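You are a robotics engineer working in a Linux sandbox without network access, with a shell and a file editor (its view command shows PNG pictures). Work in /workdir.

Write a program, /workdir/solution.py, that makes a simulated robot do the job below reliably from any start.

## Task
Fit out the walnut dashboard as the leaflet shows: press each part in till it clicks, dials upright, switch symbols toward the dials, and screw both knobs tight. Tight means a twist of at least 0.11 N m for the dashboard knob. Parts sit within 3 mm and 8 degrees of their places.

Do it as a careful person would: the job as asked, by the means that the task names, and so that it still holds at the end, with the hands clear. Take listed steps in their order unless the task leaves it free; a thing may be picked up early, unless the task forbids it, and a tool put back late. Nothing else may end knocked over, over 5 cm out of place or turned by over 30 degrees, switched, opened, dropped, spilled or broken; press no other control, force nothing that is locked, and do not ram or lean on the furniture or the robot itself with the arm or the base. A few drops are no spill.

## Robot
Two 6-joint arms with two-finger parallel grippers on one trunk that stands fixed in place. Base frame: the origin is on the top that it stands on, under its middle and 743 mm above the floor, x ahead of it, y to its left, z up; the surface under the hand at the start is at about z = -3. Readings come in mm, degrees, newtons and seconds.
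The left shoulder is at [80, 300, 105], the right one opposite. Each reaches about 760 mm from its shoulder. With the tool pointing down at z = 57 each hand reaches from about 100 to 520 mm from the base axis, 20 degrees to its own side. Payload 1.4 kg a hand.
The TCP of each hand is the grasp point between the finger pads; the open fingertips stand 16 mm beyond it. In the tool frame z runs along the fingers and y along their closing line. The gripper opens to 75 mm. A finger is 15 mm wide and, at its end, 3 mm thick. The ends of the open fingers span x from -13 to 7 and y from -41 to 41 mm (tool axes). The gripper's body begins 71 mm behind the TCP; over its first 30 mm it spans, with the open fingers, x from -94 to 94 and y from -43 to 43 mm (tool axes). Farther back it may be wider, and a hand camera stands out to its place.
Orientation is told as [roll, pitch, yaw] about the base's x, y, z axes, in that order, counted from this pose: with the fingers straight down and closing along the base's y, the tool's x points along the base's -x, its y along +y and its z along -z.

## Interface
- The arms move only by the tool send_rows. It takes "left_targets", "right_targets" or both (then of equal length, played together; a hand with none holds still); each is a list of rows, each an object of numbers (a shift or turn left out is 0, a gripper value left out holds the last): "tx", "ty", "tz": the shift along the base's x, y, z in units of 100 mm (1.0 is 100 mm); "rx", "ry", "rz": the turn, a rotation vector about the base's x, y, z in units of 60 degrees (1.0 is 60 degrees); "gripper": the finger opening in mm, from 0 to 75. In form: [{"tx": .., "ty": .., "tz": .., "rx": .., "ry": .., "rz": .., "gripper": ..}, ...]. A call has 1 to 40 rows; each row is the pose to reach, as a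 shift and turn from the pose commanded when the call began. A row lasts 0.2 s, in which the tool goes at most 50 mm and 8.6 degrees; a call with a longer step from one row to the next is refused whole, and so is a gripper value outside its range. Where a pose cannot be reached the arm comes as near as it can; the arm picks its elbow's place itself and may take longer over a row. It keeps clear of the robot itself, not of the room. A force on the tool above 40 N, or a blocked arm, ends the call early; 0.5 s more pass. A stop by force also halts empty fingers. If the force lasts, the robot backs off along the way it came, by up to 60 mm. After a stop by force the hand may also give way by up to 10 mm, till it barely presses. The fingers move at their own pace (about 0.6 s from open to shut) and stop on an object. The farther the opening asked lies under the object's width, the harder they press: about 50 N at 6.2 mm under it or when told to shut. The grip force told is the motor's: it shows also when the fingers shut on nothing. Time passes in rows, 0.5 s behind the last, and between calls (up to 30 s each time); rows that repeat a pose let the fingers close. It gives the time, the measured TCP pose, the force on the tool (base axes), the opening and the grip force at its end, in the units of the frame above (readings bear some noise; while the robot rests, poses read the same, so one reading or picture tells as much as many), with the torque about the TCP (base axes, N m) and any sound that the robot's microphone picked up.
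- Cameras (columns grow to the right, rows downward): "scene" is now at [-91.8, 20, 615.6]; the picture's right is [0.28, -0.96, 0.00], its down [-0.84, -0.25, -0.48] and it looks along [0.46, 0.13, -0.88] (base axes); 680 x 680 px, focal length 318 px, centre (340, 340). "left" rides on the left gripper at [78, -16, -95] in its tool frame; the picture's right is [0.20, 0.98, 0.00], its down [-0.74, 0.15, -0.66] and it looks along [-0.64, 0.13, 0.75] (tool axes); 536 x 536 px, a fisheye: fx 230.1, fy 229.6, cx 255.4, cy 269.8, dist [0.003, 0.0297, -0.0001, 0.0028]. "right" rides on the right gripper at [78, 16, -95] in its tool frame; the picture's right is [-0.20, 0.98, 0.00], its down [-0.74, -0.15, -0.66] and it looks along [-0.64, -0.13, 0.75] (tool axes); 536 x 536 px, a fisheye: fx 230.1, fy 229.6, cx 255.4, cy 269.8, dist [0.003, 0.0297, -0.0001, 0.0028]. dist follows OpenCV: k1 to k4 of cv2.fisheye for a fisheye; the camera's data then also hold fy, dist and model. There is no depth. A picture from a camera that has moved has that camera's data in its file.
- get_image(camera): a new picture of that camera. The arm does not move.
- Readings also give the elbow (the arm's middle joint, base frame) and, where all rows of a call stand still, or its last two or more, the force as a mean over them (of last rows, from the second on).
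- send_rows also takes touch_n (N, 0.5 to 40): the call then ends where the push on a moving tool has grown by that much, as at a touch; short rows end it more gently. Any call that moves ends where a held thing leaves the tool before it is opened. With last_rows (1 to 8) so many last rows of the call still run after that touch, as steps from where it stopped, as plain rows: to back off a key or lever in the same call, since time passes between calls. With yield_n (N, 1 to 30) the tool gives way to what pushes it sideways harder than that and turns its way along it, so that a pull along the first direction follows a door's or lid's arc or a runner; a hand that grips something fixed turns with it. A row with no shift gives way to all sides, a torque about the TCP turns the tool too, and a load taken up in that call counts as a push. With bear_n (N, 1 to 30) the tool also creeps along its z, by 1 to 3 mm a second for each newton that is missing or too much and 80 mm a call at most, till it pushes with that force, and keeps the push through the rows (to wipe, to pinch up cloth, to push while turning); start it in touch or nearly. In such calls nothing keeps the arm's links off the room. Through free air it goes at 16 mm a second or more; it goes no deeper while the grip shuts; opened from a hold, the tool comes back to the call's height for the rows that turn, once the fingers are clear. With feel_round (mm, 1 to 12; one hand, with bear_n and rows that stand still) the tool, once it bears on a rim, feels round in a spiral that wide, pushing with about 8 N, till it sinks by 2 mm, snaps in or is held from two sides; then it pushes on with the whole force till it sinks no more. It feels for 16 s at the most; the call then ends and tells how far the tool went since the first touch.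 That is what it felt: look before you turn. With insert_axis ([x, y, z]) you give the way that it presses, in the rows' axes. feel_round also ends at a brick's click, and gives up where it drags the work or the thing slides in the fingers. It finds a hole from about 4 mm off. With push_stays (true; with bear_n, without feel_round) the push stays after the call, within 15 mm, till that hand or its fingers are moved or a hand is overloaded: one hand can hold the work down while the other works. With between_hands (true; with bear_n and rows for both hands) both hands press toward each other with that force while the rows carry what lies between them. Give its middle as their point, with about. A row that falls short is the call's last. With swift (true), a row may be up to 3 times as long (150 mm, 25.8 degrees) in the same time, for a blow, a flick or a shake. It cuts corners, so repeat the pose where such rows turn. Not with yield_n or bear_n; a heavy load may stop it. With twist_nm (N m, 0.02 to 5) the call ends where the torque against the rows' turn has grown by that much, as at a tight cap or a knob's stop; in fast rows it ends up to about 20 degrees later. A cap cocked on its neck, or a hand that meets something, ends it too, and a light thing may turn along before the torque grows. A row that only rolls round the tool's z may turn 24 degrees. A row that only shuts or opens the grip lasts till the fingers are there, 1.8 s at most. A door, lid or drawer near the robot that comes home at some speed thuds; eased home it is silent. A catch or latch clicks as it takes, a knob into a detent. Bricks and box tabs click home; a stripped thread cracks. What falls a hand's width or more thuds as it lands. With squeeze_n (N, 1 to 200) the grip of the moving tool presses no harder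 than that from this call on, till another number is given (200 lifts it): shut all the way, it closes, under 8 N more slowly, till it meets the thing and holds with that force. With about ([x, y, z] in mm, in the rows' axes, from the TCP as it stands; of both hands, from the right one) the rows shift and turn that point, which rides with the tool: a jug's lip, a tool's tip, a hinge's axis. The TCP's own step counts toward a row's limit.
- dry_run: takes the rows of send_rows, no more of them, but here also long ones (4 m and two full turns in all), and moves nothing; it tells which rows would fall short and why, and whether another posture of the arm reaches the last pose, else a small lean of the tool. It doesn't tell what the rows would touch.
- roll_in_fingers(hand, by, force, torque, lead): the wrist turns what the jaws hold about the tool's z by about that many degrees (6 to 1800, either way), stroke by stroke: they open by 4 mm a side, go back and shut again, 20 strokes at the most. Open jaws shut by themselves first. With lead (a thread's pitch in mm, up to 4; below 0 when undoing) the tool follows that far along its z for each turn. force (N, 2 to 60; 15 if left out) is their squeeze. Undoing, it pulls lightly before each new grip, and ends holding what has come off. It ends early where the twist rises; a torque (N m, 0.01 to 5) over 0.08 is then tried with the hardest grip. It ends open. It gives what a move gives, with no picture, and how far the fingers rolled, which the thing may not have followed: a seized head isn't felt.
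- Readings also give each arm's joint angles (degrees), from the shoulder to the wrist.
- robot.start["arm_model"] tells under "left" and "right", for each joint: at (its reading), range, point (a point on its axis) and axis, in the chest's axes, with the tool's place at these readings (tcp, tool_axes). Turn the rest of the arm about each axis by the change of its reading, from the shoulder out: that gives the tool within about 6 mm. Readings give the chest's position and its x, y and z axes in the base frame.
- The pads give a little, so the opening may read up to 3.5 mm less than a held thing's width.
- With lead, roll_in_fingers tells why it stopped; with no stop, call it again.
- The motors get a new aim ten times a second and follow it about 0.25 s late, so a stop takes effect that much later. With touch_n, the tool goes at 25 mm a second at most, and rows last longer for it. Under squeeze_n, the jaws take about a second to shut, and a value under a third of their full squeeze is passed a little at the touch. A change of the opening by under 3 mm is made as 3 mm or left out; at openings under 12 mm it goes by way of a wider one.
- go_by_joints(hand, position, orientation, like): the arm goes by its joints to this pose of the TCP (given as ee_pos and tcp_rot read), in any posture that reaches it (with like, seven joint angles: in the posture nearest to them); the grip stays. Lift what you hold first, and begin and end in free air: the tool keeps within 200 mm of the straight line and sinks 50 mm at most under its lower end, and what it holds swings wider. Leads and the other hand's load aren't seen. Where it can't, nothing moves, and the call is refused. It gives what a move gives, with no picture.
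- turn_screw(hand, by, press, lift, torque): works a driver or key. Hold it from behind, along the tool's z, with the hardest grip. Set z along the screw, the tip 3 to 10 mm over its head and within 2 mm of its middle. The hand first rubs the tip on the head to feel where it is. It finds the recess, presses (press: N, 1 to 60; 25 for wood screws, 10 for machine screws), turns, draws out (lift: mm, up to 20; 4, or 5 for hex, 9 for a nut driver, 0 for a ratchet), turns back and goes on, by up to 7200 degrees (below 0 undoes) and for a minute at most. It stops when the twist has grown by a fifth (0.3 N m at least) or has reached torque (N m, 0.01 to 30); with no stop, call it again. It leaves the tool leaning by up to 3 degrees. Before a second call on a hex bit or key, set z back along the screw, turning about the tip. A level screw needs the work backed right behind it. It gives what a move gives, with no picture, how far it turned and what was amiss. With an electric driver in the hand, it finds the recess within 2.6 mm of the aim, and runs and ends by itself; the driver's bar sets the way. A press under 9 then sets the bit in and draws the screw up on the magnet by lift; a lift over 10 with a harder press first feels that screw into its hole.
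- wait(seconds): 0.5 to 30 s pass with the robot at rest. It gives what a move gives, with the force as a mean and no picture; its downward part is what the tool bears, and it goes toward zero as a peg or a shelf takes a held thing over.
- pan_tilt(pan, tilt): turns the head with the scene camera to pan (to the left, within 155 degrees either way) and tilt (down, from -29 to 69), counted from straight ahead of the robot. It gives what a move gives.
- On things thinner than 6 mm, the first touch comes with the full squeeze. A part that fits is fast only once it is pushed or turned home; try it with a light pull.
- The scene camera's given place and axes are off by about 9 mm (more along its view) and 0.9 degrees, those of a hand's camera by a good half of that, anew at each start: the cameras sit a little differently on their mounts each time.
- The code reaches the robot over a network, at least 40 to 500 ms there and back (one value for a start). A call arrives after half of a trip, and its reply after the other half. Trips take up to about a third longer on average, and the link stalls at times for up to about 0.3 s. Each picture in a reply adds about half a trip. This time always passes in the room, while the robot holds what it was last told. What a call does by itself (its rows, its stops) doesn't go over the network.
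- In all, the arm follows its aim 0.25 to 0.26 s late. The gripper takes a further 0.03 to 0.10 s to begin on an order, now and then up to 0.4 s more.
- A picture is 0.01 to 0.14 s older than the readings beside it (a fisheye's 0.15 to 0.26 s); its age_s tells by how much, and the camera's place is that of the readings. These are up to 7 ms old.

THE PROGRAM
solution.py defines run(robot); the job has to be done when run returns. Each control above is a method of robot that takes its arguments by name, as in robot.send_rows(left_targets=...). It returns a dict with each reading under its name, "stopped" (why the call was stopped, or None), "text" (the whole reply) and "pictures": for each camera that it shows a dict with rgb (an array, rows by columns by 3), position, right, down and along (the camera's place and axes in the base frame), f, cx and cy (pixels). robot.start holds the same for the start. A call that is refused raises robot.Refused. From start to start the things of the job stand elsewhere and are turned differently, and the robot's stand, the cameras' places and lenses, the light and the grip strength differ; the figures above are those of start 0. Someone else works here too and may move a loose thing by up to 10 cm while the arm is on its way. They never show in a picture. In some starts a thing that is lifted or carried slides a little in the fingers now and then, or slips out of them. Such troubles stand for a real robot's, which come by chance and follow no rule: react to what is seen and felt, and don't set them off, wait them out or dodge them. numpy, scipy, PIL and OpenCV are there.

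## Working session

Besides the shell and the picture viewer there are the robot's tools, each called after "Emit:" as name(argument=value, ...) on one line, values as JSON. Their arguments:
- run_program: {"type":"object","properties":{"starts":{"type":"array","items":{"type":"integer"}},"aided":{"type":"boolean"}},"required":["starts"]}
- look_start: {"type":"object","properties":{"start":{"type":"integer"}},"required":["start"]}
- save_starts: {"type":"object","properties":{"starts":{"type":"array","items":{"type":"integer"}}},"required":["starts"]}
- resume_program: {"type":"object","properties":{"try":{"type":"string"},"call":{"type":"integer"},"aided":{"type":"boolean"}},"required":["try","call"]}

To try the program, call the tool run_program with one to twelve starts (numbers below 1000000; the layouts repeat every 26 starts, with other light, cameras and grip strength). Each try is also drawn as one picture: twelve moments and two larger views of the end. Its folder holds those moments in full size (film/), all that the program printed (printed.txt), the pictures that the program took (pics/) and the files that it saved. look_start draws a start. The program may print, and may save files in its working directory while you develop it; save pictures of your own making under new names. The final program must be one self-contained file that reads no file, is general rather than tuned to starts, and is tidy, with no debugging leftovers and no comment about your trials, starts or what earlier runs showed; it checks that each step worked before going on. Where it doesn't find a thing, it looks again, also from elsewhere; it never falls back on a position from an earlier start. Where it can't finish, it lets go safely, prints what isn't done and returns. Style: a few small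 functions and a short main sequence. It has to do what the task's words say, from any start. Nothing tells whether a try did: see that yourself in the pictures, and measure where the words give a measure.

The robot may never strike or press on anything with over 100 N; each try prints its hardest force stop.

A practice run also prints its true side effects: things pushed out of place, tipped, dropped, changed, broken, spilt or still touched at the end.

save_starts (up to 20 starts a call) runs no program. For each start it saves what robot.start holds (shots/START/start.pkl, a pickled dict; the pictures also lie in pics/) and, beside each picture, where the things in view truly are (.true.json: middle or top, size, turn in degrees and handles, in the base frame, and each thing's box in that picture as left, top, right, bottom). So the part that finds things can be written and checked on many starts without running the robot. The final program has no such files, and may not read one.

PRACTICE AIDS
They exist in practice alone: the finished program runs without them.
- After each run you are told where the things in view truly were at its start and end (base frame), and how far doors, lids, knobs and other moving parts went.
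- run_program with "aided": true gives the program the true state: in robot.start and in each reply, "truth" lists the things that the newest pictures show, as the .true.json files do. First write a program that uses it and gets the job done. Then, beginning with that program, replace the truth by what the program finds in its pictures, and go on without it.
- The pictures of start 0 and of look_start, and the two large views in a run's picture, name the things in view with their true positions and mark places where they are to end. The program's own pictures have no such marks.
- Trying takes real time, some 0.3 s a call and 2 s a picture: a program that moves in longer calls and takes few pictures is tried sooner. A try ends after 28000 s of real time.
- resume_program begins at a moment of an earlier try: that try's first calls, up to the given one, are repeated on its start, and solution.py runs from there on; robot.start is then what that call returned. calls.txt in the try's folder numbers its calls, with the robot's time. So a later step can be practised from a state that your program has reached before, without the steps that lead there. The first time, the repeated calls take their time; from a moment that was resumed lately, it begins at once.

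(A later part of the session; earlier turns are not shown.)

```bash
cd /workdir/dev; cat src/60* src/70*
```

```text
# ---------------------------------------------------------------- the workplace

class Cell:
    """The two arms and what is known of the things around them."""

    def __init__(self, robot):
        self.robot = robot
        self.arms = [Arm(robot, "left"), Arm(robot, "right")]
        self.random = np.random.default_rng(0)
        self.panel = shift(320, 0, PANEL_HEIGHT - 4) @ turn(Z, -90 * DEG)  # where the search for it begins
        self.leaflet = None
        self.sightings = {arm: [] for arm in self.arms}
        self.parts = []

    @property
    def table(self):
        return self.panel[2, 3] - PANEL_HEIGHT

    def bench(self, step):
        """A grid over the table round the dashboard."""
        return carry(self.panel @ shift(z=-PANEL_HEIGHT), plane(*(np.arange(-half, half + 1, step) for half in BENCH_HALF)))

    def screens(self):
        """The big things, which hide what is behind them; wide bounds till they are found."""
        if self.leaflet is None:
            return [Box(shift(320, 0, 40), (140, 480, 55)), Box(shift(700, 0, 140), (190, 480, 140))]
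        sheet = self.leaflet @ turn(X, -LEAFLET_LEAN) @ shift(0, 4, LEAFLET_LENGTH / 2)
        return [Box(self.panel @ shift(z=-PANEL_HEIGHT / 2), (*PANEL_HALF, PANEL_HEIGHT / 2 - 0.5)),
                Box(self.panel @ shift(z=6 - PANEL_HEIGHT), (PANEL_HALF[0] + 12, PANEL_HALF[1] + 3, 6)),
                Box(sheet, (LEAFLET_HALF, 4, LEAFLET_LENGTH / 2))]

    def fixtures(self):
        """What stands on the table for good: the dashboard, the leaflet, the shoulders and the head's post."""
        boxes = self.screens() + [arm.boxes()[0] for arm in self.arms]
        boxes += [Box(shift(z=self.table + 20), (60, 60, 20), 60), Box(turn(Y, -12 * DEG) @ shift(z=300), (40, 40, 300), 30)]
        if self.leaflet is not None:
            boxes += [Box(self.leaflet @ shift(0, 92, 6), (LEAFLET_HALF + 4, 100, 6)),
                      Box(self.leaflet @ shift(0, 130, 50), (LEAFLET_HALF, 65, 50))]
            boxes += [Box(self.panel @ shift(*stud, 0), (9, 9, STUD_HEIGHT), 9) for stud in STUDS]
        return boxes

    def placed(self):
        return [part for part in self.parts if part.pose is not None and all(part is not arm.held for arm in self.arms)]

    def other(self, arm):
        return self.arms[arm is self.arms[0]]

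    def part_boxes(self, without=None):
        return [part.box() for part in self.placed() if part is not without]

    def obstacles(self, arm, without=None, now=False):
        """All that the arm has to keep clear of, but the table; now, or once an idle other arm is at rest."""
        other, boxes = self.other(arm), self.fixtures() + self.part_boxes(without)
        boxes += [Box(shift(*each.true_base()[:2, 3], self.table), (45, 112, 3)) for each in self.arms]
        return boxes + other.boxes(other.q if now or other.held else other.rest)[1:]

    def gaps(self, arm, q, boxes, width, at_work=False):
        """The arm's room: to the boxes, to the table and to itself.

        On the move only a third of its height counts, as loose things may have been shifted under it.
        At work its load is left out, and a margin is kept that shrinks toward the fingertips.
        """
        centres, radii = arm.balls(q, width, not at_work)
        radii = radii + at_work * np.clip(radii / 3, 1.5, 4)
        height = (centres[..., 2] - radii).min(-1) - self.table
        return np.stack([clearance(centres, radii, boxes), height / (1 if at_work else 3), arm.self_gap(q, width)], -1)

    def route(self, arm, goal, width):
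        """Joint stations of a short clear way to the goal, or None."""
        boxes = self.obstacles(arm, now=True)
        ends = np.array([arm.q, goal])
        end_gaps, end_places = self.gaps(arm, ends, boxes, width), arm.balls(ends, width)[0]

        def clear(a, b):
            q = np.linspace(a, b, int(abs(b - a).max() / (2 * DEG)) + 3)
            away = norm(arm.balls(q, width)[0][:, None] - end_places, axis=-1).max(-1, keepdims=True)
            return (self.gaps(arm, q, boxes, width) > np.minimum(20, (end_gaps - 2 + away / 10).min(1))).all()

        if clear(*ends):
            return [goal]
        trees = [[[end]] for end in ends]
        lowest = np.maximum(LOW + 4 * DEG, [-9, -9, ELBOW_BEND + 14 * DEG, -9, -9, -9])
        for step in range(2000):
            own, opposite = trees[step % 2], trees[1 - step % 2]
            path = own[int(len(own) * self.random.uniform() ** 2)]
            stray = self.random.normal([0, -0.4, -0.3, 0.3, 0, 0], 0.5) * self.random.uniform(0, min(0.1 + step / 100, 0.8))
            via = np.clip(path[-1] + stray + self.random.uniform(0, 0.4) ** 2 * (opposite[0][0] - path[-1]), lowest, HIGH - 4 * DEG)
            if clear(path[-1], via):
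                own.append([*path, via])
                nearest = min(opposite, key=lambda path: norm(path[-1] - via))
                if clear(via, nearest[-1]):
                    way = own[-1] + nearest[::-1]
                    return way[-2::-1] if step % 2 else way[1:]
        return None

    def travel(self, arm, goal, gripper=None):
        """Take the arm to joint angles by a clear way, an idle other arm out of it."""
        other = self.other(arm)
        if goal is not arm.rest and not other.held and abs(other.q - other.rest).max() > 5 * DEG:
            self.travel(other, other.rest)
        stations = np.isfinite(goal).all() and self.route(arm, goal, max(arm.width, gripper or 0))
        if not stations:
            raise Setback("no clear way")
        arm.sweep(stations, gripper)

    def snap(self, arm):
        picture = self.robot.get_image(camera=arm.name)["pictures"][arm.name]
        arm.follow(camera_pose(picture) @ inv(arm.mount))
        other = self.other(arm)
        links = arm.boxes()[:2] + other.boxes()[:3 if other.held else 4]
        return View(arm, picture["rgb"], links + (self.screens() if self.leaflet is not None else []),
                    [arm, other] if other.held else [arm])

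    def viewpoints(self, arm, target, distances, least_pitch=110 * DEG, count=6000):
        """Clear postures that show the target, with the camera's offset from it in each."""
        q = self.random.uniform(LOW, HIGH, (count, 6))
        q[:, 0] = np.arctan2(*(target - arm.base[:3, 3])[1::-1]) + self.random.uniform(-0.6, 0.6, count)
        q[:, 1:4] = self.random.uniform(least_pitch, 215 * DEG, (count, 1)) / 3
        cameras = chain(arm.base, q)[-1] @ arm.true_mount()
        sight = self.random.uniform([-0.4, -0.65, 1], [0.4, -0.25, 1], (count, 3))
        sight *= (self.random.uniform(*distances, count) / norm(sight, axis=1))[:, None]
        offsets = -np.einsum("nij,nj->ni", cameras[:, :3, :3], sight)
        cameras[:, :3, 3] = target + offsets
        q = arm.joints(cameras @ inv(arm.true_mount()), 4 * DEG)
        keep = np.isfinite(q[:, 0]) & (offsets[:, 2] > 0.4 * norm(offsets, axis=1))
        for box in self.screens() if self.leaflet is not None else []:
            keep &= ~box.blocks(target + [0, 0, 2], target + offsets)
        keep[keep] = self.gaps(arm, q[keep], self.obstacles(arm), OPEN).min(1) > 20
        return q[keep], offsets[keep]

    def look_from(self, arm, postures, costs):
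        """A picture from the cheapest of the postures that can be got to."""
        for i in np.argsort(costs)[:3]:
            try:
                self.travel(arm, postures[i], OPEN)
            except Setback:
                continue
            return self.snap(arm)
        return None

    def look_at(self, target, distances, earlier):
        """A picture of a place from above, unlike the earlier views, by the arm that gets the better one."""
        options = []
        for arm in self.arms:
            q, offsets = self.viewpoints(arm, target, distances)
            if len(q):
                far = norm(offsets, axis=1)
                costs = far / distances[0] - 3 * offsets[:, 2] / far + 0.15 * abs(q - arm.q).max(1)
                costs += sum(2 * np.exp(-norm(target + offsets - view.camera[:3, 3], axis=1) / 70) for view in earlier)
                options.append((arm, q, costs + norm(target - arm.base[:3, 3]) / 500))
        return self.look_from(*min(options, key=lambda option: option[2].min())) if options else None


# ---------------------------------------------------------------- calibration

def named_labels(cell, view, known):
    """The name plates in a view and their pixels. known: the panel's place is good to some millimetres."""
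    points = find_labels(view, cell.panel, (260, 120) if known else (520, 220))
    misses = norm(points[:, None] - LABELS, axis=-1)
    names = np.where(misses.min(1) < 8, misses.argmin(1), -1) if known else name_labels(points)
    return LABELS[names[names >= 0]], view.project(carry(cell.panel, points[names >= 0]))


def sight_labels(cell, view, known):
    plates, pixels = named_labels(cell, view, known)
    if len(plates) >= 3:
        cell.sightings[view.arm].append((view.q + view.arm.sag(view.q), plates, pixels))
    return len(plates) >= 3


def adjust(cell):
    """Fit the panel's pose and both arms' errors to all plates seen so far."""
    def misfit(values):
        cell.panel = shift(*values[:3]) @ turn(Z, values[3] * DEG)
        misses = [0.5 * values[4:], [(values[2] - PANEL_HEIGHT + 4) / 10]]
        for arm, errors in zip(cell.arms, values[4:].reshape(2, -1)):
            arm.errors = errors * ERROR_SPREAD
            if cell.sightings[arm]:
                q, plates, pixels = zip(*cell.sightings[arm])
                panels = inv(chain(arm.true_base(), q + arm.errors[:6])[-1] @ arm.true_mount()) @ cell.panel
                misses.append(arm.lens.project(np.vstack(list(map(carry, panels, plates)))) - np.vstack(pixels))
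        return np.concatenate([np.ravel(miss) for miss in misses])

    start = np.r_[cell.panel[:3, 3], np.arctan2(*cell.panel[1::-1, 0]) / DEG,
                  np.ravel([arm.errors / ERROR_SPREAD for arm in cell.arms])]
    return misfit(optimize.least_squares(misfit, start, loss="soft_l1", max_nfev=60).x)


def calibrate(cell, arm, count=14):
    """Look at the panel from unlike postures and learn the arm's errors from it."""
    views = []
    while len(cell.sightings[arm]) < count:
        if len(views) > 3 * count:
            raise Setback("the dashboard was not found")
        done = len(cell.sightings[arm])
        nearest = np.clip(carry(inv(cell.panel), arm.base[:3, 3])[0], -70, 70)
        target = carry(cell.panel, [nearest + cell.random.uniform(-60, 60), -25, 0])
        q, offsets = cell.viewpoints(arm, target, (200, 260) if done < 2 else (130, 270))
        steep = offsets[:, 2] / norm(offsets, axis=1)
        novelty = np.min([norm((q - view.q) * [2, 2, 2, 1.5, 1.5, 0.7], axis=1) for view in views] or [0 * steep], 0)
        view = cell.look_from(arm, q, 0.15 * abs(q - arm.q).max(1) - novelty - (30 if done < 2 else 2) * steep)
        views.append(view or cell.snap(arm))
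        if view and sight_labels(cell, view, done >= 4):
            adjust(cell)


def survey(cell):
    """Pictures from high up that together show every reachable spot of the table twice."""
    spots = cell.bench(30).reshape(-1, 3) + [0, 0, 10]
    solid = cell.screens() + [arm.boxes()[0] for arm in cell.arms]
    reach = np.min([norm((spots - arm.base[:3, 3])[:, :2], axis=1) for arm in cell.arms], 0)
    spots = spots[(reach < 660) & (np.min([box.distance(spots) for box in solid], 0) > 20)]
    need, views = np.full(len(spots), 2), []
    for arm in cell.arms[::-1]:
        q = cell.random.uniform(LOW + 4 * DEG, HIGH - 4 * DEG, (60000, 6))
        cameras = arm.links(q)[-1] @ arm.true_mount()
        keep = ((abs(cameras[:, 2, 3] - 360) < 70) & (cameras[:, 2, :3] @ [0, -0.34, 0.94] < -0.87)
                & (q[:, 2] > ELBOW_BEND + 15 * DEG) & (abs(q[:, 0]) < 95 * DEG) & (q[:, 1] > -45 * DEG))
        keep[keep] = cell.gaps(arm, q[keep], cell.obstacles(arm), OPEN).min(1) > 40
        q, cameras = q[keep][:500], cameras[keep][:500]
        field, covers = open_field(arm.lens, [(inv(arm.true_mount()), OPEN)]), []
        for camera in cameras:
            eye = camera[:3, 3]
            seen = sample(field, arm.lens.project(carry(inv(camera), spots)), cv2.INTER_NEAREST) > 0
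            seen &= (norm(spots - eye, axis=1) < 480) & ~np.any([box.blocks(eye, spots) for box in solid], 0)
            covers.append(seen)
        covers, own = np.array(covers), spots[:, 1] * arm.side > -60
        for _ in range(12):
            gain = covers @ (own * np.maximum(need, 0) ** 2)
            view = gain.max() > 24 and cell.look_from(arm, q, -gain / (6 + abs(q - arm.q).max(1)))
            if view:
                views.append(view)
                sight_labels(cell, view, True)
                need = need - covers[norm(q - view.q, axis=1).argmin()]
                covers[norm(cameras[:, :3, 3] - view.camera[:3, 3], axis=1) < 100] = False
        greys = [sample(view.rgb, view.project(spots[view.shows(spots)])) for view in views if view.arm is arm]
        arm.grey = np.median(np.vstack(greys), 0).astype(np.float32)
    adjust(cell)
    for view in views:
        view.place()
    return views


# ---------------------------------------------------------------- choosing grasps

GRIP_HEIGHT = {DIAL: 4.5, VENT: 4.5, LAMP: 5.5, SWITCH: 3.5, LIGHTER: 7.0, KNOB: 17.0}
FIT_LEAN = {DIAL: 41, VENT: 41, LAMP: 61, SWITCH: 25, LIGHTER: 25, KNOB: 25}  # degrees, of the hand over a hole
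STANDOFF, PLAY = 35.0, 16.0  # how far off the hand stops first; how much wider than the part it opens
HOVER, DIP = 5.0, 10.0  # a part's height over its hole before it goes in; how deep it must go to stay

# A part's next move. grasp: the tool's pose in the part's frame; widths: what the grip may then read;
# goal: the part's pose to be, or None for any free spot.
Move = collections.namedtuple("Move", "arm grasp opening widths goal home")


def grasps_of(shape):
    """The ways to hold a shape: tool poses in its frame, widths, and whether it can be fitted from them."""
    spin, pitch = DEG * grid(range(0, 360, 90 if shape.oblong else 15), range(-180, 180, 4)).T
    pinch = DOWN @ shift(*-PINCH)
    by_head = shift(z=GRIP_HEIGHT[shape]) @ turn(Z, spin) @ turn(Y, pitch) @ pinch
    by_stem = shift(z=shape.bottom + 6 - GRIP_HEIGHT[shape]) @ by_head
    by_ends = shift(*shape.middle) @ turn(Z, pitch) @ turn(X, spin) @ pinch
    low, endwise = abs(pitch) > 120 * DEG, abs(np.sin(spin)) > 0.999
    longer = 2 * (shape.oblong or 0) * abs(np.cos(spin))
    widths = np.r_[2 * shape.half[0] + longer[~low], 2 * shape.r[2] + longer[low], [2 * shape.half[2]] * endwise.sum()]
    fitting = np.zeros(len(widths), bool)
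    fitting[:(~low).sum()] = abs(pitch[~low]) < FIT_LEAN[shape] * DEG
    return np.concatenate([by_head[~low], by_stem[low], by_ends[endwise]]), widths, fitting


def backed_off(tools, distance=STANDOFF):
    """Where the hand stands before it closes in on a part, and after it has let go."""
    way = np.array([0, 0, 0.5]) - 0.5 * tools[..., :3, 2]
    return shift(*np.moveaxis(distance * way, -1, 0)) @ tools


def entry(shape):
    """How far over its seat a part first meets its hole or stud."""
    return STUD_HEIGHT if shape is KNOB else -shape.bottom


def hand_costs(cell, arm, part, tools, openings, usable=True):
    """How awkward each tool pose is for the arm, with the fingers that far open; infinite where it won't do."""
    costs = np.full(tools.shape[:-2], np.inf)
    usable = usable & (tools[..., 2, 2] < -0.3) & (abs(tools[..., 2, 1]) < 0.3)
    tools, openings = tools[usable], np.broadcast_to(np.minimum(np.round(openings), OPEN), costs.shape)[usable]
    q, q_off = arm.joints(tools), arm.joints(backed_off(tools))
    gaps, boxes = np.where(np.isfinite(q[:, 0] + q_off[:, 0]), np.inf, 0), cell.obstacles(arm, part)
    for opening, angles in itertools.product(np.unique(openings), (q, q_off)):
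        left = (gaps > 0) & (openings == opening)
        gaps[left] = np.minimum(gaps[left], cell.gaps(arm, angles[left], boxes, opening, at_work=True).min(1))
    limit = np.minimum(q - LOW, HIGH - q).min(1) / DEG
    again = sum(2 * np.exp(-norm((tools - tool) * [1.5, 1.5, 1.5, 0.01], axis=(1, 2))) for tool in part.mishaps)
    costs[usable] = np.where(gaps > 0, 1 + tools[:, 2, 2] + 3 * abs(tools[:, 2, 1]) + np.exp(-gaps / 3) + 2 / limit + again
                             + 0.1 * abs(q[:, 5]) + 0.1 * abs(q[:, 2] - 100 * DEG), np.inf)
    return costs


def free_spots(cell, part, count):
    """Random resting poses of the part on bare table."""
    spots = cell.bench(15)[5:-5, 5:-5].reshape(-1, 3)
    room = np.min([box.distance(spots) for box in cell.obstacles(cell.arms[0], part)], 0)
    reach = np.array([norm((spots - arm.base[:3, 3])[:, :2], axis=1) for arm in cell.arms])
    liking = (room > part.shape.half[1] + 14) * (abs(reach.min(0) - 335) < 165) * (1 + 5 * (reach.max(0) < 560))
    spots = cell.random.choice(spots, count, p=liking / liking.sum())
    rests = [rest for rest in part.shape.rests if rest[2, 2] > -0.5 and (rest[2, 2] > 0.9 or part.pose[2, 2] < 0.9)]
    return shift(*spots.T) @ turn(Z, cell.random.uniform(-np.pi, np.pi, count)) @ cell.random.choice(rests, count)


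def plan_pinch(cell, part):
    """The move of a part that lies too awkwardly for a good grasp: pinched anyhow, to open table."""
    x, z, spin, pitch, roll = grid((-7, 0, 7), (0, 4), range(0, 360, 15), range(-66, 67, 6), (-14, 0, 14)).T
    tools = (shift(*part.centre()) @ shift(z=z) @ turn(Z, spin * DEG) @ shift(x) @ turn(Y, pitch * DEG)
             @ turn(X, roll * DEG) @ DOWN @ shift(*-PINCH))
    across = carry(inv(tools) @ part.pose, part.shape.edges[::5])[..., 1]
    openings = 4 * np.ceil(abs(across).max(1) / 2 + 1.5)
    costs = np.array([hand_costs(cell, arm, part, tools, openings, openings < OPEN) for arm in cell.arms])
    costs += openings / 10 + (abs(x) + z) / 10 + cell.random.uniform(0, 0.3, costs.shape)
    if not np.isfinite(costs.min()):
        raise Setback("no way to take it")
    arm, best = np.unravel_index(costs.argmin(), costs.shape)
    trace("pinch", part, cell.arms[arm].name, np.isfinite(costs).sum(), openings[best], x[best], z[best], pitch[best], roll[best])
    return Move(cell.arms[arm], inv(part.pose) @ tools[best], openings[best], (8, OPEN), None, False)


def plan(cell, part):
    """The part's next move, straight home or by way of the table."""
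    grasps, widths, fitting = grasps_of(part.shape)
    keyed = part.shape in (DIAL, SWITCH)
    homes = cell.panel @ shift(*part.place) @ turn(Z, np.arange(0, 1 if keyed else 360, 15) * DEG)

    def costs(poses, usable=True):
        return np.array([hand_costs(cell, arm, part, poses[:, None] @ grasps, widths + PLAY, usable) for arm in cell.arms])

    take, fit = costs(part.pose[None]), costs(shift(z=entry(part.shape) - DIP) @ homes, fitting)
    if part.shape is KNOB:  # the hand needs room for its strokes
        fit = ndimage.maximum_filter1d(fit, 5, 1, mode="wrap")
        fit += np.isinf(ndimage.maximum_filter1d(fit, 9, 1, mode="wrap")) / 2
    if not np.isfinite(fit.min()):
        raise Setback("no way to fit it")
    unread = np.inf if keyed and part.pose[2, 2] < 0.9 else 0  # its face is read once it stands
    goals, total = homes, take + fit + unread
    if total.min() > 4:
        spots = free_spots(cell, part, 200)
        put, onward = costs(spots), fit
        for _ in range(3):
            remaining = (put + onward.min(1, keepdims=True)).min((0, 2))
            onward = np.concatenate([fit, put + 2.5 + remaining[:, None]], 1)
        goals, total = np.concatenate([homes, spots]), np.concatenate([total, take + onward[:, len(homes):]], 1)
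    if not np.isfinite(total.min()):
        return plan_pinch(cell, part)
    arm, goal, best = np.unravel_index(total.argmin(), total.shape)
    width = widths[best]
    trace("plan", part, cell.arms[arm].name, total.min(), width, lean(part.pose @ grasps[best]), lean(goals[goal] @ grasps[best]), goals[goal])
    return Move(cell.arms[arm], grasps[best], min(width + PLAY, OPEN), (width - 4, width + 2), goals[goal], goal < len(homes))
```

```bash
cd /workdir/dev; cat src/80* src/90*; ps aux | grep -E "mon.txt" | grep -v grep | head; grep -n "total" /tmp/mon.txt | awk '{print $1, $(NF-1)}' | tail -15
```

```text
# ---------------------------------------------------------------- taking and putting down

SQUEEZE = 40.0  # N


def search_table(cell):
    """Look over the whole table and set the poses of all loose parts anew."""
    views, loose = survey(cell), {part: part.pose for part in cell.parts if not part.entered}
    for part in loose:
        part.pose = None
    for rests in (slice(1), slice(None)):
        spot_parts(cell, views, cell.bench(4), rests)
    trace("survey", [part.name for part in cell.parts if part.pose is None], keep=views)
    for part, pose in loose.items():
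        if part.pose is None:
            part.pose = pose


def inspect(cell, part):
    """Look at the part from close by and set its exact pose."""
    views, place = [], np.r_[part.centre()[:2], cell.table]
    for _ in range(4):
        view = cell.look_at(part.centre(), (130, 280), views)
        if view is None:
            continue
        views.append(view)
        score, pose = locate(views[-2:], part, place, part.shape.rests, 28, cell.part_boxes(part))
        trace("inspect", part, score, pose, views=views)
        standing = pose[2, 2] > 0.9
        if score > 0.38:
            part.pose, clear = facing(views, part, pose) if standing and part.shape in (DIAL, SWITCH) else (pose, 1)
            trace("facing", part, clear, part.pose) if clear != 1 else 0
            place[:2] = part.centre()[:2]
            if clear > 0.5 and (standing and score > 0.55 or len(views) > 1):
                return
        elif len(views) > 1 and score < 0.25:
            break
    part.decoys.append(place)
    part.pose = None
    raise Setback("it is not where it was seen")


def pick(cell, part, move):
    """Close in on the part under the hand's camera, grip it and lift it."""
    arm, grasp, pose = move.arm, move.grasp, part.pose
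    views, boxes = [], cell.part_boxes(part)
    cell.travel(arm, arm.joints(backed_off(pose @ grasp)), move.opening)
    for station, reaches in ((backed_off, (8, 6, 4, 3, 2, 2)), (lambda tool: backed_off(tool, 7), (4, 3, 2, 2))):
        arm.approach(station(pose @ grasp), PINCH, (1.5, 3))
        views.append(cell.snap(arm))
        spread = np.array([3, 3, 1, 0, 0, 0.02 * (pose[2, 2] < 0.9)]) / len(views) ** 2
        pose, share = refine(views, part.shape, pose, spread, boxes=boxes, reaches=reaches)
        trace("before", part, share, pose, views=views, change=pose @ inv(part.pose))
        if share < 0.2 and views[-1].shows(carry(pose, part.shape.facets), boxes).mean() > 0.5:
            arm.line(backed_off(part.pose @ grasp))
            raise Setback("it has moved")
    miss = arm.approach(pose @ grasp, PINCH, (0.8, 1))
    arm.grip(0, squeeze_n=SQUEEZE)
    trace("grip", part, miss, arm.width, move.widths[1] - 2)
    if not move.widths[0] < arm.width < move.widths[1]:
        arm.grip(move.opening)
        arm.line(backed_off(pose @ grasp))
        raise Setback("the fingers missed it")
    slid = carry(inv(arm.tool()) @ pose @ grasp, PINCH) - PINCH
    arm.held, arm.hold = part, shift(slid[0], 0, slid[2]) @ inv(grasp)
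    arm.line(backed_off(pose @ grasp))


def let_go(arm):
    arm.held.pose, arm.held = arm.tool() @ arm.hold, None
    arm.grip(arm.width + PLAY)
    arm.line(backed_off(arm.aimed()))


def put_down(cell, arm, goal):
    tool = goal @ inv(arm.hold)
    cell.travel(arm, arm.joints(backed_off(tool), 0))
    arm.approach(shift(z=8) @ tool, PINCH, (3, 3))
    height = arm.lower(shift(z=-5) @ tool, PINCH, 4)
    trace("put", arm.held, height - 5, (arm.tool() - tool)[:3, 3])
    let_go(arm)


def set_aside(cell, arm):
    """Put what the hand holds on the table, however it lies in the fingers."""
    spots = free_spots(cell, arm.held, 3000)
    costs = hand_costs(cell, arm, arm.held, spots @ inv(arm.hold), arm.width + PLAY)
    if not np.isfinite(costs.min()):
        raise Setback("no place to put it")
    put_down(cell, arm, spots[costs.argmin()])


# ---------------------------------------------------------------- fitting

IN_HAND = np.array([2, 0.7, 2, 0.01, 0.1, 0.01])  # the spread of a held part's pose, in the tool's axes
TIGHT, KNOB_PITCH, KNOB_SEAT = 0.11, 1.0, 4.0  # N m; mm a turn; the height of the nut under a knob


def register(cell, view):
    """Correct a view's place by the name plates that it shows."""
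    plates, pixels = named_labels(cell, view, True)
    spread, frame = np.array([1, 1, 1, 0.2 * DEG, 0.2 * DEG, 0.2 * DEG]), shift(*view.tool[:3, 3])

    def misfit(values):
        view.place(frame @ nudge(values * spread) @ inv(frame))
        return np.r_[np.ravel(view.project(carry(cell.panel, plates)) - pixels) / 0.5, values]

    values = optimize.least_squares(misfit, np.zeros(6), loss="soft_l1").x
    misfit(values)
    trace("register", view.arm.name, len(plates), values)
    return view


def watch(cell, arm):
    """Bring the other hand's camera to where it sees the held part from the side; gives the arms that see it."""
    helper, tool = cell.other(arm), arm.tool()
    target = carry(tool @ arm.hold, [0, 0, arm.held.shape.bottom + 5])
    q, offsets = cell.viewpoints(helper, target, (140, 300), 60 * DEG, 20000)
    far = norm(offsets, axis=1)
    rays = offsets / far[:, None]
    centres, radii = arm.balls(arm.q, arm.width, laden=False)
    along = np.maximum(rays @ (centres - target).T, 0)
    hidden = (norm(centres - target - along[..., None] * rays[:, None], axis=-1) < radii + 0.1 * along).any(1)
    tight = cell.gaps(helper, q, arm.boxes(), OPEN)[:, 0] < 35
    costs = far / 100 + 3 * abs(rays[:, 2] - 0.5) - 2 * abs(rays @ tool[:3, 1]) + 5 * hidden + 9 * tight
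    trace("watch", len(q), *([costs.min(), offsets[costs.argmin()], abs(rays @ tool[:3, 1])[costs.argmin()]] if len(q) else []))
    return [arm, helper] if cell.look_from(helper, q, costs) else [arm]


def measure_hold(cell, arm, watchers):
    """Set the held part's pose in the hand. Gives the arm's error at this place, as a correction of tool poses."""
    views = [register(cell, cell.snap(watcher)) for watcher in watchers]
    tool = views[0].tool
    guesses = tool @ shift(*PINCH) @ turn(Y, DEG * np.array([0, -10, 10])) @ shift(*-PINCH) @ arm.hold
    pose, share = max((refine(views, arm.held.shape, guess, IN_HAND, tool, cell.part_boxes()) for guess in guesses),
                      key=lambda fit: fit[1])
    trace("hold", arm.held, share, pose, views=views, change=inv(tool) @ pose @ inv(arm.hold), keep=guesses[0])
    arm.hold = inv(tool) @ pose
    return arm.tool() @ inv(tool)


def is_caught(arm):
    """Whether the held part stays put when the hand pulls lightly to either side."""
    aim, places = arm.aimed(), []
    for side in (-7, 7, 0):
        arm.line(aim @ shift(y=side))
        places.append(carry(arm.tool(), PINCH))
    trace("caught", arm.held, norm(places[1] - places[0]))
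    return norm(places[1] - places[0]) < 7


def insert(cell, arm, seat):
    """Bring the held part into its hole or onto its stud. Gives where the arm finds the seat."""
    shape = arm.held.shape
    mouth, foot = shift(z=entry(shape)) @ seat, [0, 0, shape.bottom]
    cell.travel(arm, arm.joints(backed_off(shift(z=-DIP) @ mouth @ inv(arm.hold)), 0))
    arm.approach(shift(z=2 * HOVER) @ mouth @ inv(arm.hold), carry(arm.hold, foot), (2, 3))
    watchers = watch(cell, arm)
    for attempt in (0, *range(11)):
        # The search goes mostly across the closing line, where the part's place is known least well.
        aside = complex(*arm.tool()[:2, 1]) * complex(0.4 * np.sin(2 * attempt), 0.7 * (-1) ** attempt * ((attempt + 1) // 2))
        for height, within in ((HOVER + 1, (1, 2)), (HOVER - 2, (0.35, 1.5))):
            tool = shift(aside.real, aside.imag) @ measure_hold(cell, arm, watchers) @ mouth @ inv(arm.hold)
            miss = arm.approach(shift(z=height) @ tool, carry(arm.hold, foot), within)
        depth = DIP - arm.lower(shift(z=-DIP) @ tool, carry(arm.hold, foot), 6)
        trace("peck", arm.held, attempt, miss, -depth, carry(arm.tool() @ arm.hold, foot) - carry(tool @ arm.hold, foot))
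        if depth > 0.5 and is_caught(arm) if shape is KNOB else depth > 5:
            error = measure_hold(cell, arm, watchers)
            x, y, z = (inv(error @ mouth) @ arm.tool() @ arm.hold)[:3, 3]
            trace("dipped", x, y, z)
            if abs(z + depth) < 4 and np.hypot(x, y) < 4.5:
                return error @ seat
        arm.line(shift(z=2 * HOVER) @ tool)
    raise Setback("it does not go in")


def sink(cell, arm):
    """Let the held part down its hole as far as the hand has room, and let go."""
    part, tool = arm.held, arm.tool()
    depths = np.arange(0, (inv(cell.panel) @ tool @ arm.hold)[2, 3] - 3)
    room = np.isfinite(hand_costs(cell, arm, part, shift(z=-depths) @ tool, arm.width + PLAY))
    height = arm.lower(shift(z=1 - room.cumprod().sum()) @ tool, PINCH, 7)
    trace("sink", part, len(depths), room.cumprod().sum(), height)
    let_go(arm)
    part.entered = True


def press(cell, part):
    """Push the part home with the shut fingertips, till it clicks."""
    seat = cell.panel @ shift(*part.place)
    spin, pitch = DEG * grid(range(0, 360, 15), range(-32, 33, 4)).T
    tools = seat @ shift(z=part.shape.top) @ turn(Z, spin) @ turn(Y, pitch) @ DOWN @ shift(*-FINGERTIP)
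    costs = np.array([hand_costs(cell, arm, part, tools, 0) for arm in cell.arms])
    costs += norm((carry(tools, -TOOL - [0, 0, WRIST]) - seat[:3, 3])[:, :2], axis=1) / 30
    which, best = np.unravel_index(costs.argmin(), costs.shape)
    arm, tool, proud = cell.arms[which], tools[best], (inv(seat) @ part.pose)[2, 3]
    cell.travel(arm, arm.joints(shift(z=proud + 20) @ tool, 0), 0)
    arm.approach(shift(z=proud + 5) @ tool, FINGERTIP, (1, 3))
    clicks, force = arm.clicks, arm.force[2]
    for _ in range(int(proud + 120) // 7):
        miss = carry(tool, FINGERTIP) - carry(arm.tool(), FINGERTIP)
        if arm.clicks > clicks or arm.force[2] > 34 or norm(miss[:2]) > 8 or not arm.glide(*miss[:2] / 2, -7):
            break
    trace("press", part, arm.name, costs.min(), arm.clicks - clicks, miss, (arm.tool() - arm.aimed())[2, 3], force, arm.force)
    arm.line(shift(z=30) @ tool)
    if arm.clicks == clicks:
        raise Setback("it did not click")
    part.pose, part.done = seat, True


def twist(arm, degrees, down=0.0, **options):
    """Turn the hand clockwise about the upright through its pinch. Gives the torque against that."""
    pivot = shift(*carry(arm.aimed(), PINCH))
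    arm.line(shift(z=-down) @ pivot @ turn(Z, -degrees * DEG) @ inv(pivot) @ arm.aimed(), **options)
    return arm.reply[arm.name + "_wrist_torque"][2]


def tighten(arm):
    """Turn on in small steps. True once the knob holds against well over the twist that is asked."""
    torques = [0]
    while min(torques[-2:]) < 3 * TIGHT and len(torques) < 15:
        torques.append(twist(arm, 1.2))
    trace("tighten", np.array(torques) * 10)
    return min(torques[-2:]) >= 3 * TIGHT


def screw(cell, arm, seat):
    """Run the held knob down its stud in strokes with a light grip, and draw it tight with a firm one."""
    part, opening = arm.held, 2 * KNOB.half[0] + PLAY
    part.pose, arm.held = cell.panel @ shift(*part.place, KNOB_SEAT), None
    pinch, angles = carry(arm.tool(), PINCH), np.arange(-80, 81, 5)
    tools = shift(*seat[:2, 3], pinch[2]) @ turn(Z, -angles * DEG) @ shift(*-pinch) @ arm.tool()
    runs = ndimage.label(np.isfinite(hand_costs(cell, arm, part, tools, opening)) | (abs(angles) <= 20))[0]
    first, last = np.flatnonzero(runs == runs[angles == 0])[[0, -1]]
    stroke, seated = angles[last] - angles[first] - 5, False
    for turned in range(0, 10 * 360, stroke):
        arm.grip(opening)
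        arm.approach(shift(z=-KNOB_PITCH * turned / 360) @ tools[first], PINCH, (1, 1.5))
        arm.grip(0, squeeze_n=50 if seated else 24)
        if abs(arm.width - 2 * KNOB.half[0]) > 4:
            break
        if seated and tighten(arm):
            part.entered = part.done = True
            break
        seated = not seated and (twist(arm, stroke, 4, twist_nm=TIGHT) > TIGHT or bool(arm.reply["stopped"]))
        trace("stroke", turned, stroke, arm.reply[arm.name + "_wrist_torque"][2], arm.width, carry(arm.tool(), PINCH) - seat[:3, 3])
    arm.grip(opening)
    arm.line(backed_off(arm.aimed()))
    if not part.done:
        raise Setback("it did not draw tight")


# ---------------------------------------------------------------- the job

def prepare(cell):
    """Lift the hands, find the dashboard and learn the arms' errors."""
    for arm in cell.arms:
        arm.resync()
        arm.line(shift(z=135 - arm.tool()[2, 3]) @ arm.tool())
    for arm in cell.arms:
        calibrate(cell, arm)
    cell.leaflet = cell.panel @ shift(0, 203, -PANEL_HEIGHT)


def advance(cell, part):
    """Bring the part one step nearer home: into its seat, or to where the hand can take it anew."""
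    if part.entered:
        return press(cell, part)
    if part.pose is None:
        search_table(cell)
    if part.pose is None:
        raise Setback("it was not found")
    inspect(cell, part)
    move = plan(cell, part)
    pick(cell, part, move)
    if move.goal is None:
        return set_aside(cell, move.arm)
    if not move.home:
        return put_down(cell, move.arm, move.goal)
    seat = insert(cell, move.arm, move.goal)
    return screw(cell, move.arm, seat) if part.shape is KNOB else sink(cell, move.arm)


def empty_hands(cell):
    for arm in cell.arms:
        if arm.held and arm.width < 6:
            arm.held.pose, arm.held = None, None
        elif arm.held:
            set_aside(cell, arm)


def fit(cell, part):
    setbacks = 0
    trace("====", part, cell=cell)
    for _ in range(14):
        try:
            empty_hands(cell)
            advance(cell, part)
        except Setback as setback:
            print(f"{part.name}: {setback}")
            trace("SETBACK", part, setback)
            part.mishaps += [arm.tool() for arm in cell.arms]
            setbacks += 1
        if part.done or setbacks == 6:
            return


def run(robot):
    cell = Cell(robot)
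    parts = [Part(*job) for job in JOBS]
    cell.parts = parts + [Part(BLOCK, "wooden")]
    try:
        prepare(cell)
        for part in parts:
            fit(cell, part)
        empty_hands(cell)
        for arm in cell.arms:
            cell.travel(arm, arm.rest)
    except Setback as setback:
        print(f"Stopped: {setback}")
    left = [part.name for part in parts if not part.done]
    print("Not done: " + ", ".join(left) if left else "The dashboard is fitted out.")


90: 4753
93: 4909
96: 5039
99: 5196
102: 5340
105: 5458
108: 5613
111: 5669
114: 5735
117: 5790
120: 5824
123: 5864
126: 5870
129: 5870
132: 5870
```

```bash
for j in /tmp/bash_jobs.$UID/*; do if [ ! -f $j/rc ] && [ -f $j/pid ]; then echo $j $(cat $j/pid); fi; done; ps -eo pid,ppid,pgid,cmd | grep -E "sleep 120" | grep -v grep; P=$(ps -eo ppid,cmd | grep "sleep 120" | grep -v grep | awk '{print $1}' | head -1); echo $P; ps -o pid,cmd -p $P | cut -c1-200
```

```text
/tmp/bash_jobs.1000/05081cc675e1 5640
 5540  4933  4922 sleep 120
4933
  PID CMD
 4933 bash /dev/fd/3
```

```bash
cd /workdir/dev; python summ.py 016 2>&1 | cut -c1-220 | head -120; cat harness.py | head -120
```

```text
016_start16 calls 1119 plans 23 pinch [1059, 1067, 1075, 1083] pecks press 11-18 surv [95]
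    411 hold vent 0.78 d4 a1; 1061 !yellow switch the arm was stopped on its way; 1061 the arm would meet the other arm; short by 5.0 mm and 0.0 degrees); 1069 !yellow switch the arm was stopped on its way; 1069 the arm 
016_start17 calls 1524 plans 28 pinch [473] pecks press 11-18 surv [89]
    749 grip [0.1, 1.4, 3.3]; 887 !red switch no way to take it; 891 !red switch no way to take it; 895 !red switch no way to take it; 899 !red switch no way to take it; 903 !red switch no way to take it; 907 !red switch
016_start18 calls 1573 plans 28 pinch [451] pecks 1290:knob3 press 12-20 surv [92, 1074]
    1043 before switch 0.06 d1; 1044 !yellow switch it has moved; 1049 !yellow switch it is not where it was seen; 1382 send_rows stopped in row 30 (right hand): the torque grew by the amoun; 1400 T[0. 1.1 1.6 1.8 1.5 1.
016_start19 calls 1596 plans 30 pinch [] pecks press 13-19 surv [92, 408]
    335 grip [-0.9, 0.2, -3.8]; 380 !black vent it is not where it was seen; 1384 send_rows stopped in row 29 (left hand): the torque grew by the amount; 1402 T[0. 1.5 1.4 1.6 1.7 1.9 2.2 2. 2.2 1.8 2.4 2.2 2. 2.5 4. ]; 
016_start20 calls 2082 plans 38 pinch [] pecks press 10-19 surv [110, 275, (1972, "['black knob']"), (2004, "['black knob']"), 2039, (2080, "['black knob']")]
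    248 !green dial it is not where it was seen; 1301 send_rows stopped in row 2 (right hand): the force on the tool passed ; 1302 grip [0.8, -18.8, -20.5]; 1302 send_rows None stops so far: 1, the hardest at 45 N; 1303 
016_start21 calls 2104 plans 32 pinch [1764] pecks 705:dial9 1574:switch2 press 14-20 surv [93]
    1911 send_rows stopped in row 29 (right hand): the torque grew by the amoun; 1929 T[0. 1.3 1.6 1.5 1.2 1.7 1.5 2. 1.9 1.6 1.5 2. 1.7 1.5 2.3]; 1934 send_rows stopped in row 2 (right hand): the torque grew by the amou
016_start22 calls 1582 plans 30 pinch [] pecks press 13-20 surv [91]
    110 grip [0.7, 1.1, 2.4]; 1382 send_rows stopped in row 30 (left hand): the torque grew by the amount; 1400 T[0. 1. 1.4 1.6 1.5 1.1 1.7 1.5 2. 2. 2.1 1.8 2.1 1.9 3.5]; 1408 send_rows stopped in row 2 (left hand): the
016_start23 calls 1965 plans 32 pinch [] pecks 759:lamp6 press 1-36 surv [98, 973]
    465 before lamp 0.0 d0; 468 before lamp 0.0 d0; 709 hold lamp 0.68 d1 a13; 786 !blue lamp it did not click; 815 !blue lamp it did not click; 832 send_rows stopped in row 3 (right hand): the force on the tool passed ;
# ---- dev harness
import pickle, time, sys, types, os


class Spy:
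    def __init__(self, robot):
        self._r = robot; self.start = robot.start; self.Refused = robot.Refused; self.n = 0; self.log = []; self.truth = robot.start.get('truth'); self.pics = 0; SPY[:] = [self]

    def __getattr__(self, name):
        f = getattr(self._r, name)
        def g(**k):
            self.n += 1
            r = f(**k)
            if r.get('truth'): self.truth = r['truth']
            extra = [l for l in r.get('text', '').splitlines() if name != 'get_image' and not l.startswith(('left_', 'right_', 'chest', 'head', 't:', 'truth')) and 'allow a turn' not in l]
            if extra or r.get('stopped'): trace('!', name, r.get('stopped'), *[e[:260] for e in extra])
            self.pics += name == 'get_image'
            self.log.append((self.n, name, k, {a: b for a, b in r.items() if a != 'pictures'}))
            return r
        return g


class _P(pickle.Pickler):
    def persistent_id(self, o):
        if isinstance(o, Spy): return 'robot'
        if isinstance(o, Shape): return 'class:' + o.name.upper()
        if isinstance(o, type) and globals().get(o.__name__) is o and o.__module__ == Spy.__module__: return 'class:' + o.__name__


def dump(o, path):
    with open(path, 'wb') as f: _P(f).dump(o)


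def undump(path, robot=None):
    class U(pickle.Unpickler):
        def persistent_load(self, i): return robot if i == 'robot' else globals()[i[6:]]
    with open(path, 'rb') as f: return U(f).load()
np.set_printoptions(suppress=True, precision=2, linewidth=200)

CELL = []; SPY = []


lean = lambda T: int(np.degrees(np.arctan2(-T[2, 0], -T[2, 2])))


def trace(tag, *a, views=None, change=None, keep=None, cell=None):
    if cell: CELL[:] = [cell]; dump(cell, f'c{SPY[0].n:04d}.pkl')
    out = []; part = None; pose = None
    for x in a:
        if isinstance(x, Part): part = x; out.append(x.name)
        elif np.shape(x) == (4, 4):
            c = carry(x, part.shape.middle); pose = x
            out.append(f'{c.round(1)} tilt {np.degrees(np.arccos(np.clip(x[2, 2], -1, 1))):.0f}')
        elif isinstance(x, (float, np.floating)): out.append(f'{x:.2f}')
        elif isinstance(x, np.ndarray): out.append(str(x.round(1)))
        else: out.append(str(x))
    if change is not None:
        p = PINCH if tag == 'hold' else c
        out.append(f'moved {(carry(change, p) - p).round(1)} {(rotvec(change, np.eye(4)) / DEG).round(1)}')
    n = SPY[0].n if SPY else 0
    if views or keep is not None:
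        os.makedirs('tr', exist_ok=True)
        small = lambda V: [dict(rgb=v.rgb, field=v.field, arm=v.arm.name, q=v.q, tool=v.tool, camera=v.camera, screens=v.screens) for v in V]
        dump((n, tag, part and part.shape, part and part.colour, pose, small(views or keep), keep if views else None, SPY[0].truth if SPY else None), f'tr/{n:04d}_{tag}.pkl')
    with open('trace.txt', 'a') as f: print(n, tag, ' '.join(' '.join(out).split()).replace('[ ', '['), file=f)


def revive(path, robot):
    cell = undump(path, robot); cell.robot = robot
    for a in cell.arms: a.robot = robot; a.note(robot.start)
    return cell


def look_away(robot):
    robot.pan_tilt(pan=150, tilt=-25); robot.get_image(camera='scene')
```

```bash
cd /workdir/runs; grep -A62 "==== blue lamp" 016_start23/trace.txt | grep -v register | cut -c1-200 | head -70
```

```text
617 ==== blue lamp
619 inspect blue lamp 0.78 [395.7 -571.4 4.6] tilt 90
621 inspect blue lamp 0.76 [395.4 -571.5 4.6] tilt 90
621 plan blue lamp right 2.71 18.00 46 -43 [270.6 -98.4 63.6] tilt 0
624 before blue lamp 0.92 [395.1 -571.7 5.3] tilt 90 moved [-0.3 -0.2 0.6] [-0. -0. 0.1]
627 before blue lamp 0.82 [395.2 -571.1 5.3] tilt 90 moved [-0.3 0.4 0.7] [-0. -0. 0.1]
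635 grip blue lamp [0. -0.1 -0.5] 17.80 18.00
638 watch 195 0.92 [-36. 222.7 102.8] 0.91
642 hold blue lamp 0.71 [270.5 -96.9 97.3] tilt 9 moved [2.8 -0.2 1.4] [-0. -9.5 -0. ]
647 hold blue lamp 0.66 [270.6 -98.6 90.8] tilt 1 moved [0.8 -0.6 -0.3] [-0. -0.4 -0.1]
654 peck blue lamp 0 [-0.3 0.1 0.2] -2.49 [-0. 0.4 -1.6]
657 hold blue lamp 0.70 [268.9 -98.8 93.8] tilt 2 moved [0.2 -0.8 -0.1] [-0. -1.7 -0.1]
660 hold blue lamp 0.64 [270.1 -98.6 92.5] tilt 2 moved [-0.7 -0.3 -0.5] [-0. 2.4 -0. ]
665 peck blue lamp 0 [-0.1 -0. 0.5] -0.34 [0.9 -0.5 0.9]
668 hold blue lamp 0.64 [269.6 -99.5 94.9] tilt 1 moved [0.7 -0.3 0. ] [-0. 0.6 -0.1]
673 hold blue lamp 0.60 [269.5 -98.4 91.9] tilt 5 moved [0.5 -0.1 0.4] [-0. -5.1 -0. ]
683 peck blue lamp 1 [0.4 -0. 1.5] 2.55 [-0.5 -0.9 2.8]
686 hold blue lamp 0.73 [267.9 -100.5 94.4] tilt 3 moved [-0.9 0.1 -0.2] [0. 3.1 0. ]
691 hold blue lamp 0.64 [272.2 -98.8 91.2] tilt 1 moved [-0.3 0. -0.3] [-0. 1.1 -0. ]
702 peck blue lamp 2 [0. 0.3 1. ] -0.20 [0.7 -0.4 0.6]
705 hold blue lamp 0.70 [270.4 -99.2 94.8] tilt 1 moved [0.1 -0. -0. ] [-0. -0.2 -0. ]
709 hold blue lamp 0.68 [270.8 -98.7 90.9] tilt 13 moved [-0.2 0.1 0.9] [-0. 13.4 -0. ]
719 peck blue lamp 3 [0.2 -0.3 -0.5] -0.42 [1.6 -0.4 0.3]
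722 hold blue lamp 0.59 [269.1 -101.1 92.9] tilt 2 moved [-0.7 0.3 1.1] [-0. 2. -0.]
726 hold blue lamp 0.66 [271.3 -98.5 89.6] tilt 2 moved [-1.3 0.1 1.8] [0. 2.2 0. ]
739 peck blue lamp 4 [-0.9 -0.9 -0.1] -4.67 [1.4 -0. -3.6]
742 hold blue lamp 0.53 [271.6 -100.8 94.6] tilt 6 moved [0.8 -0.3 1.4] [0. -5.8 0. ]
746 hold blue lamp 0.54 [269.1 -98.2 90.1] tilt 4 moved [-1.4 -0.1 1. ] [0. 4. 0.]
759 peck blue lamp 5 [-0.4 -1. -0.4] -5.60 [1.7 0.4 -5.2]
761 hold blue lamp 0.52 [269.8 -97.7 78.5] tilt 3 moved [-1.1 -0.1 1. ] [0. 2.8 0. ]
761 dipped -0.95 0.76 -6.67
765 sink blue lamp 12 12 10.59
785 press blue lamp right 0.40 0 [1.1 -0.9 23.1] 50.88 0.90 [-5.8 -5.1 34.3]
```

```bash
cd /workdir/dev; cat show.py | head -40; python show.py 016_start23:640-762:hold 2>&1 | tail -3
```

```text
# show.py run:lo-hi[:tags[:shapes]] ...
from data import *
o=[];lab=[]
for spec in sys.argv[1:]:
    s=spec.split(':')+['']*3; lo,hi=(list(map(int,s[1].split('-')))*2)[:2] if s[1] else (0,1e9)
    for r in records(s[0],lo,hi,s[2] and s[2].split(',')):
        if r.pose is None or (s[3] and r.shape.name not in s[3]): continue
        for v in (r.views if r.tag=='hold' else r.views[-1:]): o.append((v,r.shape,r.pose)); lab.append(f'{s[0][9:]}:{r.n} {r.tag}')
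sheet([draw(*x,200 if len(o)>18 else 300) for x in o[:63]],9 if len(o)>18 else 6,labels=lab)
```

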